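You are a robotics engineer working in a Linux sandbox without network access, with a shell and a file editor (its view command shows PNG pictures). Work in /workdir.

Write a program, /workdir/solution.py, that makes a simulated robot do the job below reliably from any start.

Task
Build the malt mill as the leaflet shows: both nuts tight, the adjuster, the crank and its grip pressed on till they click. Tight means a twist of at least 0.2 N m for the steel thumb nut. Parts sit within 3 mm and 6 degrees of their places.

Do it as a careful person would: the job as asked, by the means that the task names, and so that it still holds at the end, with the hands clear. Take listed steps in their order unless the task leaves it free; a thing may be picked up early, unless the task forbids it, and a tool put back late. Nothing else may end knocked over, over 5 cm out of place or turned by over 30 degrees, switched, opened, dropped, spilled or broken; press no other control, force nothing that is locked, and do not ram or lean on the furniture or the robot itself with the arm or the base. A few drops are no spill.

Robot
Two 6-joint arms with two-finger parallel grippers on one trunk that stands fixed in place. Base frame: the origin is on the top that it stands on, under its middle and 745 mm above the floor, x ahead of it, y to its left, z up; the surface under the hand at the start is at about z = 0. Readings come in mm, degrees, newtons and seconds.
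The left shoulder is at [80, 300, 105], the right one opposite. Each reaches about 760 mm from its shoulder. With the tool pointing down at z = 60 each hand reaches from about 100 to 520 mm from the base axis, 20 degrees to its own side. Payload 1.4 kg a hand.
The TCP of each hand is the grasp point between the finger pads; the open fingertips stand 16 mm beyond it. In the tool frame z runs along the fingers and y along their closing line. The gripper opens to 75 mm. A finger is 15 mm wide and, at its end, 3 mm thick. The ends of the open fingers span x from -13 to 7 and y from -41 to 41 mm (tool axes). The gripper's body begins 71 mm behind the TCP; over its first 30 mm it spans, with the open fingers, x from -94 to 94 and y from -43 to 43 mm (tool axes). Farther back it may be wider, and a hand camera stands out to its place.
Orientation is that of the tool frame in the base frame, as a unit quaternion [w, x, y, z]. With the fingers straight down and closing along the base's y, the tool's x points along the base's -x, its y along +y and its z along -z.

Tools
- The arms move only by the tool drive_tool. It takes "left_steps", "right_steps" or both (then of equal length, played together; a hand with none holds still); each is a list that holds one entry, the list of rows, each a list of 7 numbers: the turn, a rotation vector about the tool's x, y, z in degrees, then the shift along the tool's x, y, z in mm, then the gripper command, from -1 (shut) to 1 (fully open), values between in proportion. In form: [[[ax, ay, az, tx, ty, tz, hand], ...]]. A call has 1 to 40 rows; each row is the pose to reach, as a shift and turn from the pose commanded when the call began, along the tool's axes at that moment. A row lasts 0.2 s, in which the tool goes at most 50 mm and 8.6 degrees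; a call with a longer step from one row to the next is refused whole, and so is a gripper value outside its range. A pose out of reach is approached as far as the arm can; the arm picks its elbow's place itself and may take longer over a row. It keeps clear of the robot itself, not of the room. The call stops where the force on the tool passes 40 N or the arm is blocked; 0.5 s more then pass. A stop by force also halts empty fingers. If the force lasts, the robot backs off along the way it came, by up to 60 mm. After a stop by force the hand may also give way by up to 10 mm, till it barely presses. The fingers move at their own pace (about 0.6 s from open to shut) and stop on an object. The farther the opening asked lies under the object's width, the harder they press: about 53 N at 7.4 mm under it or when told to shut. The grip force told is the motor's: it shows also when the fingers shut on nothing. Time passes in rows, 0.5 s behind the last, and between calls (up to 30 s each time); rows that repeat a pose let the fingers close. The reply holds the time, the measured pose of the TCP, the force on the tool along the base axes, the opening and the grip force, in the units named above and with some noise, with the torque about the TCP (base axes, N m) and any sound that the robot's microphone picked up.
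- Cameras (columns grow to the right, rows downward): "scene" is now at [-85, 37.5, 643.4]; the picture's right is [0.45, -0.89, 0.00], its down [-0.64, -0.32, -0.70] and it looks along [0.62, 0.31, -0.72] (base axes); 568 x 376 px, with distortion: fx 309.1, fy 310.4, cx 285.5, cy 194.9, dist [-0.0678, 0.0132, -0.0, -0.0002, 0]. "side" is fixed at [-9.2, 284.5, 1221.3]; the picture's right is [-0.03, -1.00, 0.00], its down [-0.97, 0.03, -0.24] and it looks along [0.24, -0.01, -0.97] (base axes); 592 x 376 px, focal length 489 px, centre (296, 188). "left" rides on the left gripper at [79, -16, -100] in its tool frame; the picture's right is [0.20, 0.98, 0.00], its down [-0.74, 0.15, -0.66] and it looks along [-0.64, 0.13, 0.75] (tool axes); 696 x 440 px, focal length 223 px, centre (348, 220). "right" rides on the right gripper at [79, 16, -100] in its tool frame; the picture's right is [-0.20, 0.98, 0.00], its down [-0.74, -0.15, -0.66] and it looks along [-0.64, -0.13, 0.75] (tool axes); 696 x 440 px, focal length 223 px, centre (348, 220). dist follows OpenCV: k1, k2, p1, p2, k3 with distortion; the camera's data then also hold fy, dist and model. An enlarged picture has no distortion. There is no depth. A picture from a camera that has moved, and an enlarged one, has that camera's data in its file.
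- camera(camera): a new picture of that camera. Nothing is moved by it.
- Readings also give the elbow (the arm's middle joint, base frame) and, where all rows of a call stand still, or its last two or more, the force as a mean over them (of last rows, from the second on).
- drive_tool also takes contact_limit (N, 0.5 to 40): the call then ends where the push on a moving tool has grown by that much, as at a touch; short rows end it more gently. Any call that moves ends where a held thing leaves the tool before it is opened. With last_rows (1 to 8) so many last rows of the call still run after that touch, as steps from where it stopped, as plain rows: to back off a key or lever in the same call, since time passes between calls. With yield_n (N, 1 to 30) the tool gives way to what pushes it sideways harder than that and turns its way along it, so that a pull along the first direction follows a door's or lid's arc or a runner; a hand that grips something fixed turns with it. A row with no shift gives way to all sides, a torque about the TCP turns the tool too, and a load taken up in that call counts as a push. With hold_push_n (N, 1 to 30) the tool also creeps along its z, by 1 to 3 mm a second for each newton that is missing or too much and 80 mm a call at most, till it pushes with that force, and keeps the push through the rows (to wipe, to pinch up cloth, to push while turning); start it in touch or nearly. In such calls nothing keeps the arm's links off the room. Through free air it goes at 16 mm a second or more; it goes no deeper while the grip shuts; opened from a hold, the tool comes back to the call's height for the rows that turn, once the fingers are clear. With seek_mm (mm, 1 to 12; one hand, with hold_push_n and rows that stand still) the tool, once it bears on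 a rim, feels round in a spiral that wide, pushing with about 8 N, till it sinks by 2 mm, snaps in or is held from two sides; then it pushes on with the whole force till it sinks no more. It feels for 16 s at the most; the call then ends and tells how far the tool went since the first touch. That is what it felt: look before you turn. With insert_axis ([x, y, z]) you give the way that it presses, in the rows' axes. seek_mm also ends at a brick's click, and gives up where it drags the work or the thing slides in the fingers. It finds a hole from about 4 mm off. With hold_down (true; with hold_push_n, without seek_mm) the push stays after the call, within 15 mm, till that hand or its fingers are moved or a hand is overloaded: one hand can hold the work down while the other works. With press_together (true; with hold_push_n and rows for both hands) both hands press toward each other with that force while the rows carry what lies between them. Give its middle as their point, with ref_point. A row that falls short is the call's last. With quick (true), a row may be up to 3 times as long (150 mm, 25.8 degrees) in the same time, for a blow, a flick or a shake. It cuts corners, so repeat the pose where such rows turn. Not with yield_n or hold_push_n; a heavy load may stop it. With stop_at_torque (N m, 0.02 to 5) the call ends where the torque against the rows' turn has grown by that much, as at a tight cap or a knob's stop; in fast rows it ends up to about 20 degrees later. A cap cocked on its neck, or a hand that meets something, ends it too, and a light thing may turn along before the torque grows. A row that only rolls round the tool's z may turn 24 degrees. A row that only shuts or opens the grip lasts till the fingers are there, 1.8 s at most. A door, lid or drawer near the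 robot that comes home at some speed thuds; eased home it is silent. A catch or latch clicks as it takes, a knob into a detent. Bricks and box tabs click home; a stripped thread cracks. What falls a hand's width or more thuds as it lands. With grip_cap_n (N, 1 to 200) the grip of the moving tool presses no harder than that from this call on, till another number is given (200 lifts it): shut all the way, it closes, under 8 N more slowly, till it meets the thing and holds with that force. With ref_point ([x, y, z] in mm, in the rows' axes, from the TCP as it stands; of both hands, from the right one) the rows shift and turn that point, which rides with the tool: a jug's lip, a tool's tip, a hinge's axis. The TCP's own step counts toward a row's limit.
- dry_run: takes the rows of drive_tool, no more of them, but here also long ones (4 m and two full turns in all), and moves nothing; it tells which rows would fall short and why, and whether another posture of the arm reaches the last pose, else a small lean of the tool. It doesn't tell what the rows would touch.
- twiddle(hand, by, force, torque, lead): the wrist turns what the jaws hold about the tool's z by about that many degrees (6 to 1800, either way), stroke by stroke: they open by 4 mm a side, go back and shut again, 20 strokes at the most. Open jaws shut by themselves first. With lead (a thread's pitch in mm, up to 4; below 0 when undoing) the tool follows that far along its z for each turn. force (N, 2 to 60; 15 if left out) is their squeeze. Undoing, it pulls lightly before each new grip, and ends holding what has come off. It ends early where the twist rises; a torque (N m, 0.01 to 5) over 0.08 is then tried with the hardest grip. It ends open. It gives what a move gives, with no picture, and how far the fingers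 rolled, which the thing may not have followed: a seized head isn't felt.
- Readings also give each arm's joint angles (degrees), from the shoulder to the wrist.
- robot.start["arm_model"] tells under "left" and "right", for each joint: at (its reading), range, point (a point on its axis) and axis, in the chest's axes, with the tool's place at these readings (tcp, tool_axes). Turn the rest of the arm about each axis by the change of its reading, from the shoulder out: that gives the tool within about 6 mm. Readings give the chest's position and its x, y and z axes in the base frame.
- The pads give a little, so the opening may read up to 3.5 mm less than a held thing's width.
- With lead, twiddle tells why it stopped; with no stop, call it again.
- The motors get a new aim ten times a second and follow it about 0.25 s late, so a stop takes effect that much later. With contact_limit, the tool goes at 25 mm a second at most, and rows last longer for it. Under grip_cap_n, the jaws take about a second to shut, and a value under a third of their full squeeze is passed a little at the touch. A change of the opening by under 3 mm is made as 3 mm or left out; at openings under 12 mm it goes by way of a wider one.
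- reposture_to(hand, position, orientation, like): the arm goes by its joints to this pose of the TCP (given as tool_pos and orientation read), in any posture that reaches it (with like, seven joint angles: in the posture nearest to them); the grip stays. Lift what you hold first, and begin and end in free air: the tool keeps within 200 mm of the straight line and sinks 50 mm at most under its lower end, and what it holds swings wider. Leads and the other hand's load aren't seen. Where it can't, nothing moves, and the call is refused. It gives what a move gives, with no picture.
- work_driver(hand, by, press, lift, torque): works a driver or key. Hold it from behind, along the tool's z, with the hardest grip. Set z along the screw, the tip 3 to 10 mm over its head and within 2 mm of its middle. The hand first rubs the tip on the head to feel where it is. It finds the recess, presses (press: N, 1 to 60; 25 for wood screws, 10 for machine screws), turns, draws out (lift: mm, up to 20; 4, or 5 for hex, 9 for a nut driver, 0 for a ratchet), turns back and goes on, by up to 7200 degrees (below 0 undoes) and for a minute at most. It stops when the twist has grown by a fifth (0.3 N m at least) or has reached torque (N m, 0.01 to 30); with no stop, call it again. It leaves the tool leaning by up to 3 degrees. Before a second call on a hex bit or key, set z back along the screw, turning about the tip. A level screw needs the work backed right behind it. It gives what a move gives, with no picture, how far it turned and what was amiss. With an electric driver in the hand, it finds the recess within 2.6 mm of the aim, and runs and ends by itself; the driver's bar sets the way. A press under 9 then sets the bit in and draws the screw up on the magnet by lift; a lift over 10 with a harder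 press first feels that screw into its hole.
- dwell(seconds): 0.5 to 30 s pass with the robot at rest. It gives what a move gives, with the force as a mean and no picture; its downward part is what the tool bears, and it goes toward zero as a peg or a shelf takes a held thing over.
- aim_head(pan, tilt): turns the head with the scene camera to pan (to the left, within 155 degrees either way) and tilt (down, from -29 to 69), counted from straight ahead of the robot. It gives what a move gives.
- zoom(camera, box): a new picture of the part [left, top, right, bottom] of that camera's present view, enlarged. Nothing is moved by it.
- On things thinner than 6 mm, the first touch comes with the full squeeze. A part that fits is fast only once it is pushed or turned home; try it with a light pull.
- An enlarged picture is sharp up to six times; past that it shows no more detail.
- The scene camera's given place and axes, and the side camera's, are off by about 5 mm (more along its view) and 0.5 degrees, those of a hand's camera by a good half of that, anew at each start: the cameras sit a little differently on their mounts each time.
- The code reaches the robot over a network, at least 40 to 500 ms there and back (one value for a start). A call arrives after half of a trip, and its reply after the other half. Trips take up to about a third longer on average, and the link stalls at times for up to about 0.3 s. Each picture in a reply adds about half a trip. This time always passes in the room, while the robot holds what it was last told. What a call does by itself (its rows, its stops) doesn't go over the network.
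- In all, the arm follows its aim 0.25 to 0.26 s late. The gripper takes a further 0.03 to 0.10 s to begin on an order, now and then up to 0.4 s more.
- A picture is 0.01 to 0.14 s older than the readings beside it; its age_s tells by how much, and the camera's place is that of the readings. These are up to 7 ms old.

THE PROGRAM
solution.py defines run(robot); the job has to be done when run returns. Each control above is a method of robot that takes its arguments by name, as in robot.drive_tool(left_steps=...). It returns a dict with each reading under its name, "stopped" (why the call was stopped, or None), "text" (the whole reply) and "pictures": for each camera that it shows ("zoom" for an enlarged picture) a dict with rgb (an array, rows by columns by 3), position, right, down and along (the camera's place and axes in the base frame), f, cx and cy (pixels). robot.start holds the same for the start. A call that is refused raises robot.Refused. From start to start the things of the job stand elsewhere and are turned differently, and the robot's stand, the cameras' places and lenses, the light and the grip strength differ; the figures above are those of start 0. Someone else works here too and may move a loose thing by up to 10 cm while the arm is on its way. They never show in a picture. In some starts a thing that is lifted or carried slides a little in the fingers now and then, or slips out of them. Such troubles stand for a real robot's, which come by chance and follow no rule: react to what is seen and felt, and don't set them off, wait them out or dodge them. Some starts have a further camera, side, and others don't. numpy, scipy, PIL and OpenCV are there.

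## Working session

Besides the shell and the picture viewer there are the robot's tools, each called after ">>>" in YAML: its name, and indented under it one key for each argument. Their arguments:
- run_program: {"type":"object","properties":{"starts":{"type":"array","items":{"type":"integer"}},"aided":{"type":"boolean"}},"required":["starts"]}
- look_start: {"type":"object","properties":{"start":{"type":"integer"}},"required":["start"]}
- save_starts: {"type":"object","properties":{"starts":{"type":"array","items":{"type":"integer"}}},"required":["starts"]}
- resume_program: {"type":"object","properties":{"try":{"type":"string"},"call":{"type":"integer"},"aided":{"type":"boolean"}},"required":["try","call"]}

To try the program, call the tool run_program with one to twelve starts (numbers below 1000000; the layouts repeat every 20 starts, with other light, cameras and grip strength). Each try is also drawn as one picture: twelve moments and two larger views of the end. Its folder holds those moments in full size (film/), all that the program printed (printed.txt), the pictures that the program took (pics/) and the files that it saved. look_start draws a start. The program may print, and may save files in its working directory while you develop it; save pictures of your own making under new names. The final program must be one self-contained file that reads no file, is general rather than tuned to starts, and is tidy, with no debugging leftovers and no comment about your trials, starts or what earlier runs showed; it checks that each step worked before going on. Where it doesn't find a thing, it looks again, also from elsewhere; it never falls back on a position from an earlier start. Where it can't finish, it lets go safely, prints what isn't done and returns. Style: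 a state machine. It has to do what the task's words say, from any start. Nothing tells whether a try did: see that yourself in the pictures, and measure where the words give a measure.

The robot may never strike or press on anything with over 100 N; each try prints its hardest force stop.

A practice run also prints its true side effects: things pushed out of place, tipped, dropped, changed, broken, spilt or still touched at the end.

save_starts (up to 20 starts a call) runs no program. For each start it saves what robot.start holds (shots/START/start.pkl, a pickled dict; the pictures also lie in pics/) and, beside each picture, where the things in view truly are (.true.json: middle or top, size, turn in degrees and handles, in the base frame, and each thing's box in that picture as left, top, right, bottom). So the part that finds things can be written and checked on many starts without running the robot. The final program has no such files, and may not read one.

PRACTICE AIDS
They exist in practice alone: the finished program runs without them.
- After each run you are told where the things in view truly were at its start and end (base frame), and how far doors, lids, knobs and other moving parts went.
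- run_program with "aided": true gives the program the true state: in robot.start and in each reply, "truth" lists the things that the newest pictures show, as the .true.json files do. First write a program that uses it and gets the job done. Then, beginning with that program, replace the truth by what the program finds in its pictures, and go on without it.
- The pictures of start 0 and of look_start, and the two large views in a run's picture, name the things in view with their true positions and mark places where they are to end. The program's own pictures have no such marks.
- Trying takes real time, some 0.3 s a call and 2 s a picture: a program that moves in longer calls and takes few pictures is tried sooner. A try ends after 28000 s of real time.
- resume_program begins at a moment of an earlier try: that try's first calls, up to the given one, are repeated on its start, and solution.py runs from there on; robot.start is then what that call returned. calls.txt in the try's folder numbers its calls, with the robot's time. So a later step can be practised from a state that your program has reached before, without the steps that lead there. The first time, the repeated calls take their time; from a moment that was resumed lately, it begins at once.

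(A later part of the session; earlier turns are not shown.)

>>> run_program:
  starts: [1212,1232,1252,1205,1206,1214,1215,1216]
  aided: false

```text
start 1212: the program ran to its end; ended at 2541 s after 1283 calls; force stops 0; side effects: none; picture: runs/042_start1212/film.png
truly, at the start (base frame, mm): bronze bush middle [359.0, 666.0, 20.0], turned -1.0 degrees; bronze bush middle [129.0, 335.0, 8.0], turned 2.0 degrees; bronze bush middle [189.0, 632.0, 20.0], turned -1.0 degrees; bronze bush middle [372.0, 446.0, 20.0], turned -122.0 degrees; long drive roller middle [458.0, 634.0, 28.0], turned 35.0 degrees; short idler roller middle [459.0, 579.0, 28.0], turned -146.0 degrees; white thrust ring middle [196.0, 572.0, 17.0], turned -31.0 degrees; black spacer tube middle [420.0, 150.0, 59.0], turned -90.0 degrees; white thrust ring middle [274.0, 727.0, 5.0], turned 49.0 degrees; black spacer tube middle [420.0, 80.0, 59.0], turned -90.0 degrees; red end plate middle [410.0, 320.0, 27.0], turned -90.0 degrees; steel thumb nut middle [257.0, 82.0, 20.0], turned -114.0 degrees; steel thumb nut middle [271.0, 32.0, 20.0], turned -25.0 degrees; yellow gap adjuster middle [283.0, 176.0, 20.0], turned 31.0 degrees; green crank middle [320.0, 80.0, 46.0], turned 90.0 degrees; wooden crank grip middle [86.0, 66.0, 11.0], turned -17.0 degrees
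truly, at the end (base frame, mm): bronze bush middle [264.0, 336.0, 41.0], turned 170.0 degrees; bronze bush middle [265.0, 304.0, 144.0], turned 20.0 degrees; bronze bush middle [265.0, 304.0, 41.0], turned -123.0 degrees; bronze bush middle [264.0, 338.0, 144.0], turned -113.0 degrees; long drive roller middle [264.0, 337.0, 107.0], turned 36.0 degrees; short idler roller middle [265.0, 304.0, 100.0], turned 176.0 degrees; white thrust ring middle [265.0, 304.0, 130.0], turned -126.0 degrees; black spacer tube middle [264.0, 380.0, 88.0], turned -43.0 degrees; white thrust ring middle [264.0, 338.0, 130.0], turned -45.0 degrees; black spacer tube middle [264.0, 260.0, 88.0], turned -56.0 degrees; red end plate middle [264.0, 320.0, 140.0], turned 90.0 degrees; steel thumb nut middle [264.0, 260.0, 153.0], turned -84.0 degrees; steel thumb nut middle [265.0, 380.0, 153.0], turned -114.0 degrees; yellow gap adjuster middle [265.0, 304.0, 163.0], turned 44.0 degrees; green crank middle [264.0, 389.0, 194.0], turned -90.0 degrees; wooden crank grip middle [264.0, 439.0, 222.0], turned 166.0 degrees
step 10: the arm falls short
step 10: no way to grasp the bush
step 16: no way to grasp the grip
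The mill is built.

start 1232: the program ran to its end; ended at 2496 s after 1377 calls; force stops 0; side effects: none; picture: runs/042_start1232/film.png
truly, at the start (base frame, mm): bronze bush middle [359.0, 666.0, 20.0], turned -1.0 degrees; bronze bush middle [129.0, 335.0, 8.0], turned 2.0 degrees; bronze bush middle [189.0, 632.0, 20.0], turned -1.0 degrees; bronze bush middle [372.0, 446.0, 20.0], turned -122.0 degrees; long drive roller middle [458.0, 634.0, 28.0], turned 35.0 degrees; short idler roller middle [459.0, 579.0, 28.0], turned -146.0 degrees; white thrust ring middle [196.0, 572.0, 17.0], turned -31.0 degrees; black spacer tube middle [420.0, 150.0, 59.0], turned -90.0 degrees; white thrust ring middle [274.0, 727.0, 5.0], turned 49.0 degrees; black spacer tube middle [420.0, 80.0, 59.0], turned -90.0 degrees; red end plate middle [410.0, 320.0, 27.0], turned -90.0 degrees; steel thumb nut middle [257.0, 82.0, 20.0], turned -114.0 degrees; steel thumb nut middle [271.0, 32.0, 20.0], turned -25.0 degrees; yellow gap adjuster middle [283.0, 176.0, 20.0], turned 31.0 degrees; green crank middle [320.0, 80.0, 46.0], turned 90.0 degrees; wooden crank grip middle [86.0, 66.0, 11.0], turned -17.0 degrees
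truly, at the end (base frame, mm): bronze bush middle [264.0, 304.0, 144.0], turned -66.0 degrees; bronze bush middle [265.0, 336.0, 41.0], turned -23.0 degrees; bronze bush middle [264.0, 337.0, 144.0], turned -113.0 degrees; bronze bush middle [264.0, 304.0, 41.0], turned -18.0 degrees; long drive roller middle [265.0, 337.0, 106.0], turned 52.0 degrees; short idler roller middle [264.0, 304.0, 100.0], turned 176.0 degrees; white thrust ring middle [264.0, 304.0, 130.0], turned 150.0 degrees; black spacer tube middle [264.0, 380.0, 88.0], turned -98.0 degrees; white thrust ring middle [264.0, 337.0, 130.0], turned 48.0 degrees; black spacer tube middle [263.0, 260.0, 88.0], turned -18.0 degrees; red end plate middle [264.0, 320.0, 140.0], turned 90.0 degrees; steel thumb nut middle [264.0, 380.0, 153.0], turned 161.0 degrees; steel thumb nut middle [264.0, 260.0, 153.0], turned -37.0 degrees; yellow gap adjuster middle [264.0, 304.0, 163.0], turned 82.0 degrees; green crank middle [265.0, 388.0, 194.0], turned -90.0 degrees; wooden crank grip middle [265.0, 439.0, 223.0], turned 112.0 degrees
step 3: the part cannot be left there as it is held
step 16: the crank does not stay in line
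step 16: the grip is not where it was
The mill is built.

start 1252: the program ran to its end; ended at 2786 s after 1317 calls; force stops 0; side effects: none; picture: runs/042_start1252/film.png
truly, at the start (base frame, mm): bronze bush middle [359.0, 666.0, 20.0], turned -1.0 degrees; bronze bush middle [129.0, 335.0, 8.0], turned 2.0 degrees; bronze bush middle [189.0, 632.0, 20.0], turned -1.0 degrees; bronze bush middle [372.0, 446.0, 20.0], turned -122.0 degrees; long drive roller middle [458.0, 634.0, 28.0], turned 35.0 degrees; short idler roller middle [459.0, 579.0, 28.0], turned -146.0 degrees; white thrust ring middle [196.0, 572.0, 17.0], turned -31.0 degrees; black spacer tube middle [420.0, 150.0, 59.0], turned -90.0 degrees; white thrust ring middle [274.0, 727.0, 5.0], turned 49.0 degrees; black spacer tube middle [420.0, 80.0, 59.0], turned -90.0 degrees; red end plate middle [410.0, 320.0, 27.0], turned -90.0 degrees; steel thumb nut middle [257.0, 82.0, 20.0], turned -114.0 degrees; steel thumb nut middle [271.0, 32.0, 20.0], turned -25.0 degrees; yellow gap adjuster middle [283.0, 176.0, 20.0], turned 31.0 degrees; green crank middle [320.0, 80.0, 46.0], turned 90.0 degrees; wooden crank grip middle [86.0, 66.0, 11.0], turned -17.0 degrees
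truly, at the end (base frame, mm): bronze bush middle [264.0, 337.0, 144.0], turned 22.0 degrees; bronze bush middle [265.0, 304.0, 41.0], turned 52.0 degrees; bronze bush middle [264.0, 304.0, 144.0], turned 156.0 degrees; bronze bush middle [264.0, 336.0, 41.0], turned 86.0 degrees; long drive roller middle [264.0, 337.0, 106.0], turned 35.0 degrees; short idler roller middle [264.0, 304.0, 100.0], turned 179.0 degrees; white thrust ring middle [264.0, 337.0, 130.0], turned -50.0 degrees; black spacer tube middle [265.0, 381.0, 88.0], turned -39.0 degrees; white thrust ring middle [264.0, 304.0, 130.0], turned -57.0 degrees; black spacer tube middle [264.0, 260.0, 88.0], turned -21.0 degrees; red end plate middle [264.0, 320.0, 140.0], turned 90.0 degrees; steel thumb nut middle [264.0, 380.0, 153.0], turned 160.0 degrees; steel thumb nut middle [264.0, 260.0, 153.0], turned -64.0 degrees; yellow gap adjuster middle [264.0, 304.0, 163.0], turned 36.0 degrees; green crank middle [265.0, 387.0, 194.0], turned -90.0 degrees; wooden crank grip middle [265.0, 438.0, 223.0], turned 156.0 degrees
step 10: stopped in row 6 (left hand): the held thing left the tool; the commanded pose is now the measured one
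step 15: stopped in row 11 (left hand): the held thing left the tool; the commanded pose is now the measured one
step 16: no way to grasp the grip
step 16: stopped in row 6 (left hand): the held thing left the tool; the commanded pose is now the measured one
step 16: stopped in row 13 (left hand): the held thing left the tool; the commanded pose is now the measured one
The mill is built.

start 1205: the program ran to its end; ended at 3143 s after 1438 calls; force stops 0; side effects: none; picture: runs/042_start1205/film.png
truly, at the start (base frame, mm): bronze bush middle [323.0, 667.0, 20.0], turned -56.0 degrees; bronze bush middle [328.0, 465.0, 20.0], turned 8.0 degrees; bronze bush middle [229.0, 440.0, 20.0], turned -68.0 degrees; bronze bush middle [386.0, 482.0, 20.0], turned 145.0 degrees; long drive roller middle [469.0, 468.0, 28.0], turned 110.0 degrees; short idler roller middle [539.0, 636.0, 16.0], turned 1.0 degrees; white thrust ring middle [404.0, 658.0, 17.0], turned 79.0 degrees; black spacer tube middle [470.0, 150.0, 59.0], turned -90.0 degrees; white thrust ring middle [263.0, 545.0, 17.0], turned 65.0 degrees; black spacer tube middle [470.0, 80.0, 59.0], turned -90.0 degrees; red end plate middle [460.0, 320.0, 27.0], turned -90.0 degrees; steel thumb nut middle [398.0, 139.0, 20.0], turned 80.0 degrees; steel thumb nut middle [321.0, 27.0, 20.0], turned -67.0 degrees; yellow gap adjuster middle [421.0, 11.0, 20.0], turned 165.0 degrees; green crank middle [261.0, 72.0, 23.0], turned -8.0 degrees; wooden crank grip middle [442.0, 193.0, 23.0], turned 107.0 degrees
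truly, at the end (base frame, mm): bronze bush middle [315.0, 336.0, 41.0], turned -21.0 degrees; bronze bush middle [315.0, 305.0, 144.0], turned -20.0 degrees; bronze bush middle [316.0, 337.0, 144.0], turned -158.0 degrees; bronze bush middle [315.0, 304.0, 41.0], turned 67.0 degrees; long drive roller middle [315.0, 337.0, 106.0], turned 85.0 degrees; short idler roller middle [315.0, 304.0, 100.0], turned -72.0 degrees; white thrust ring middle [315.0, 305.0, 130.0], turned 62.0 degrees; black spacer tube middle [315.0, 260.0, 88.0], turned -49.0 degrees; white thrust ring middle [315.0, 337.0, 130.0], turned -32.0 degrees; black spacer tube middle [315.0, 380.0, 88.0], turned -105.0 degrees; red end plate middle [315.0, 321.0, 140.0], turned -91.0 degrees; steel thumb nut middle [315.0, 260.0, 153.0], turned 76.0 degrees; steel thumb nut middle [315.0, 380.0, 153.0], turned -166.0 degrees; yellow gap adjuster middle [315.0, 304.0, 163.0], turned -157.0 degrees; green crank middle [316.0, 388.0, 194.0], turned -90.0 degrees; wooden crank grip middle [316.0, 439.0, 223.0], turned 48.0 degrees
step 15: stopped in row 7 (left hand): the held thing left the tool; the commanded pose is now the measured one
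step 15: the crank meets no seat
The mill is built.

start 1206: the program ran to its end; ended at 2853 s after 1332 calls; force stops 0; side effects: none; picture: runs/042_start1206/film.png
truly, at the start (base frame, mm): bronze bush middle [366.0, 658.0, 20.0], turned -51.0 degrees; bronze bush middle [211.0, 703.0, 10.0], turned -176.0 degrees; bronze bush middle [414.0, 587.0, 20.0], turned 70.0 degrees; bronze bush middle [343.0, 461.0, 20.0], turned 131.0 degrees; long drive roller middle [540.0, 425.0, 16.0], turned 5.0 degrees; short idler roller middle [446.0, 698.0, 66.0], turned -69.0 degrees; white thrust ring middle [335.0, 508.0, 17.0], turned -124.0 degrees; black spacer tube middle [470.0, 150.0, 59.0], turned -90.0 degrees; white thrust ring middle [151.0, 307.0, 5.0], turned 54.0 degrees; black spacer tube middle [470.0, 80.0, 59.0], turned -90.0 degrees; red end plate middle [460.0, 320.0, 27.0], turned -90.0 degrees; steel thumb nut middle [248.0, 60.0, 20.0], turned -158.0 degrees; steel thumb nut middle [410.0, 109.0, 20.0], turned -106.0 degrees; yellow gap adjuster middle [285.0, 144.0, 20.0], turned 156.0 degrees; green crank middle [370.0, 80.0, 46.0], turned 90.0 degrees; wooden crank grip middle [204.0, 153.0, 23.0], turned -7.0 degrees
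truly, at the end (base frame, mm): bronze bush middle [316.0, 336.0, 41.0], turned 124.0 degrees; bronze bush middle [316.0, 303.0, 144.0], turned -162.0 degrees; bronze bush middle [316.0, 303.0, 41.0], turned -30.0 degrees; bronze bush middle [315.0, 337.0, 144.0], turned 112.0 degrees; long drive roller middle [315.0, 337.0, 106.0], turned 140.0 degrees; short idler roller middle [316.0, 303.0, 100.0], turned -84.0 degrees; white thrust ring middle [315.0, 337.0, 130.0], turned -80.0 degrees; black spacer tube middle [316.0, 380.0, 88.0], turned -87.0 degrees; black spacer tube middle [315.0, 261.0, 88.0], turned -49.0 degrees; red end plate middle [315.0, 320.0, 140.0], turned -90.0 degrees; steel thumb nut middle [315.0, 260.0, 153.0], turned 173.0 degrees; steel thumb nut middle [315.0, 380.0, 153.0], turned -73.0 degrees; yellow gap adjuster middle [316.0, 303.0, 163.0], turned 162.0 degrees; green crank middle [317.0, 388.0, 194.0], turned -92.0 degrees; wooden crank grip middle [318.0, 438.0, 223.0], turned -174.0 degrees; sugar drops carton middle [365.0, -270.0, 11.0], turned -86.0 degrees
step 6: the ring is gone from its place
The mill is built.

start 1214: the program ran to its end; ended at 3117 s after 1392 calls; force stops 0; side effects: none; picture: runs/042_start1214/film.png
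truly, at the start (base frame, mm): bronze bush middle [354.0, 467.0, 20.0], turned 112.0 degrees; bronze bush middle [289.0, 686.0, 20.0], turned -2.0 degrees; bronze bush middle [401.0, 680.0, 20.0], turned 96.0 degrees; bronze bush middle [308.0, 468.0, 20.0], turned 87.0 degrees; long drive roller middle [476.0, 444.0, 28.0], turned 86.0 degrees; short idler roller middle [455.0, 653.0, 28.0], turned -87.0 degrees; white thrust ring middle [111.0, 725.0, 5.0], turned -63.0 degrees; black spacer tube middle [470.0, 150.0, 59.0], turned -90.0 degrees; white thrust ring middle [232.0, 570.0, 17.0], turned -70.0 degrees; black spacer tube middle [470.0, 80.0, 59.0], turned -90.0 degrees; red end plate middle [460.0, 320.0, 27.0], turned -90.0 degrees; steel thumb nut middle [429.0, 54.0, 20.0], turned 1.0 degrees; steel thumb nut middle [417.0, 124.0, 20.0], turned 169.0 degrees; yellow gap adjuster middle [338.0, 172.0, 20.0], turned 30.0 degrees; green crank middle [273.0, 75.0, 23.0], turned 65.0 degrees; wooden crank grip middle [446.0, 204.0, 24.0], turned 41.0 degrees
truly, at the end (base frame, mm): bronze bush middle [315.0, 338.0, 144.0], turned -44.0 degrees; bronze bush middle [315.0, 305.0, 144.0], turned -149.0 degrees; bronze bush middle [315.0, 305.0, 41.0], turned -64.0 degrees; bronze bush middle [315.0, 337.0, 41.0], turned -68.0 degrees; long drive roller middle [315.0, 338.0, 106.0], turned 165.0 degrees; short idler roller middle [315.0, 305.0, 100.0], turned 105.0 degrees; white thrust ring middle [315.0, 305.0, 130.0], turned -156.0 degrees; black spacer tube middle [315.0, 261.0, 88.0], turned -64.0 degrees; white thrust ring middle [315.0, 338.0, 130.0], turned -90.0 degrees; black spacer tube middle [316.0, 381.0, 88.0], turned -113.0 degrees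; red end plate middle [315.0, 322.0, 140.0], turned -91.0 degrees; steel thumb nut middle [315.0, 381.0, 153.0], turned 34.0 degrees; steel thumb nut middle [315.0, 261.0, 153.0], turned 128.0 degrees; yellow gap adjuster middle [315.0, 305.0, 163.0], turned 0.0 degrees; green crank middle [316.0, 389.0, 194.0], turned -90.0 degrees; wooden crank grip middle [316.0, 440.0, 222.0], turned 177.0 degrees
step 10: stopped in row 7 (left hand): the held thing left the tool; the commanded pose is now the measured one
step 11: the fingers do not hold the part
step 12: the fingers do not get around the nut
The mill is built.

start 1215: the program ran to its end; ended at 1988 s after 1136 calls; force stops 0; side effects: none; picture: runs/042_start1215/film.png
truly, at the start (base frame, mm): bronze bush middle [355.0, 498.0, 20.0], turned -19.0 degrees; bronze bush middle [211.0, 358.0, 20.0], turned 77.0 degrees; bronze bush middle [418.0, 469.0, 20.0], turned -6.0 degrees; bronze bush middle [271.0, 610.0, 20.0], turned -3.0 degrees; long drive roller middle [444.0, 668.0, 28.0], turned -71.0 degrees; short idler roller middle [540.0, 514.0, 16.0], turned 1.0 degrees; white thrust ring middle [257.0, 555.0, 17.0], turned -88.0 degrees; black spacer tube middle [470.0, 150.0, 59.0], turned -90.0 degrees; white thrust ring middle [337.0, 627.0, 17.0], turned 143.0 degrees; black spacer tube middle [470.0, 80.0, 59.0], turned -90.0 degrees; red end plate middle [460.0, 320.0, 27.0], turned -90.0 degrees; steel thumb nut middle [416.0, 167.0, 20.0], turned -61.0 degrees; steel thumb nut middle [292.0, 44.0, 20.0], turned 61.0 degrees; yellow gap adjuster middle [332.0, 113.0, 20.0], turned -18.0 degrees; green crank middle [370.0, 80.0, 46.0], turned 90.0 degrees;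 wooden crank grip middle [511.0, 175.0, 23.0], turned -121.0 degrees
truly, at the end (base frame, mm): bronze bush middle [315.0, 303.0, 144.0], turned -36.0 degrees; bronze bush middle [315.0, 337.0, 144.0], turned -11.0 degrees; bronze bush middle [315.0, 303.0, 41.0], turned -85.0 degrees; bronze bush middle [315.0, 336.0, 41.0], turned 3.0 degrees; long drive roller middle [315.0, 337.0, 106.0], turned 63.0 degrees; short idler roller middle [315.0, 303.0, 100.0], turned 75.0 degrees; white thrust ring middle [315.0, 303.0, 130.0], turned -166.0 degrees; black spacer tube middle [315.0, 260.0, 88.0], turned -68.0 degrees; white thrust ring middle [315.0, 337.0, 130.0], turned -136.0 degrees; black spacer tube middle [315.0, 380.0, 88.0], turned -102.0 degrees; red end plate middle [314.0, 320.0, 140.0], turned -90.0 degrees; steel thumb nut middle [315.0, 380.0, 153.0], turned -36.0 degrees; steel thumb nut middle [315.0, 260.0, 153.0], turned 50.0 degrees; yellow gap adjuster middle [315.0, 304.0, 163.0], turned -11.0 degrees; green crank middle [315.0, 388.0, 194.0], turned -90.0 degrees; wooden crank grip middle [314.0, 439.0, 223.0], turned 178.0 degrees
The mill is built.

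start 1216: the program ran to its end; ended at 2479 s after 1325 calls; force stops 0; side effects: none; picture: runs/042_start1216/film.png
truly, at the start (base frame, mm): bronze bush middle [411.0, 531.0, 20.0], turned 96.0 degrees; bronze bush middle [226.0, 643.0, 20.0], turned 39.0 degrees; bronze bush middle [271.0, 674.0, 20.0], turned -4.0 degrees; bronze bush middle [350.0, 491.0, 20.0], turned 16.0 degrees; long drive roller middle [540.0, 536.0, 16.0], turned 1.0 degrees; short idler roller middle [468.0, 661.0, 28.0], turned 96.0 degrees; white thrust ring middle [419.0, 600.0, 17.0], turned 177.0 degrees; black spacer tube middle [470.0, 150.0, 59.0], turned -90.0 degrees; white thrust ring middle [213.0, 300.0, 17.0], turned 130.0 degrees; black spacer tube middle [470.0, 80.0, 59.0], turned -90.0 degrees; red end plate middle [460.0, 320.0, 27.0], turned -90.0 degrees; steel thumb nut middle [342.0, 102.0, 20.0], turned -9.0 degrees; steel thumb nut middle [297.0, 99.0, 20.0], turned -31.0 degrees; yellow gap adjuster middle [310.0, 48.0, 20.0], turned -74.0 degrees; green crank middle [408.0, 80.0, 23.0], turned 93.0 degrees; wooden crank grip middle [476.0, -43.0, 23.0], turned 12.0 degrees
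truly, at the end (base frame, mm): bronze bush middle [316.0, 336.0, 41.0], turned -67.0 degrees; bronze bush middle [316.0, 304.0, 144.0], turned -21.0 degrees; bronze bush middle [316.0, 338.0, 144.0], turned -68.0 degrees; bronze bush middle [316.0, 304.0, 41.0], turned -71.0 degrees; long drive roller middle [316.0, 337.0, 107.0], turned -70.0 degrees; short idler roller middle [316.0, 304.0, 100.0], turned 110.0 degrees; white thrust ring middle [316.0, 337.0, 130.0], turned 123.0 degrees; black spacer tube middle [316.0, 380.0, 88.0], turned -86.0 degrees; white thrust ring middle [316.0, 304.0, 130.0], turned 124.0 degrees; black spacer tube middle [315.0, 260.0, 88.0], turned -42.0 degrees; red end plate middle [315.0, 321.0, 140.0], turned -91.0 degrees; steel thumb nut middle [315.0, 260.0, 153.0], turned -45.0 degrees; steel thumb nut middle [315.0, 380.0, 153.0], turned -147.0 degrees; yellow gap adjuster middle [316.0, 304.0, 163.0], turned -26.0 degrees; green crank middle [316.0, 389.0, 194.0], turned -90.0 degrees; wooden crank grip middle [316.0, 440.0, 222.0], turned -172.0 degrees
step 1: the bush is gone from its place
step 15: stopped in row 9 (left hand): the held thing left the tool; the commanded pose is now the measured one
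step 15: stopped in row 17 (left hand): the held thing left the tool; the commanded pose is now the measured one
step 15: stopped in row 9 (left hand): the held thing left the tool; the commanded pose is now the measured one
The mill is built.
```

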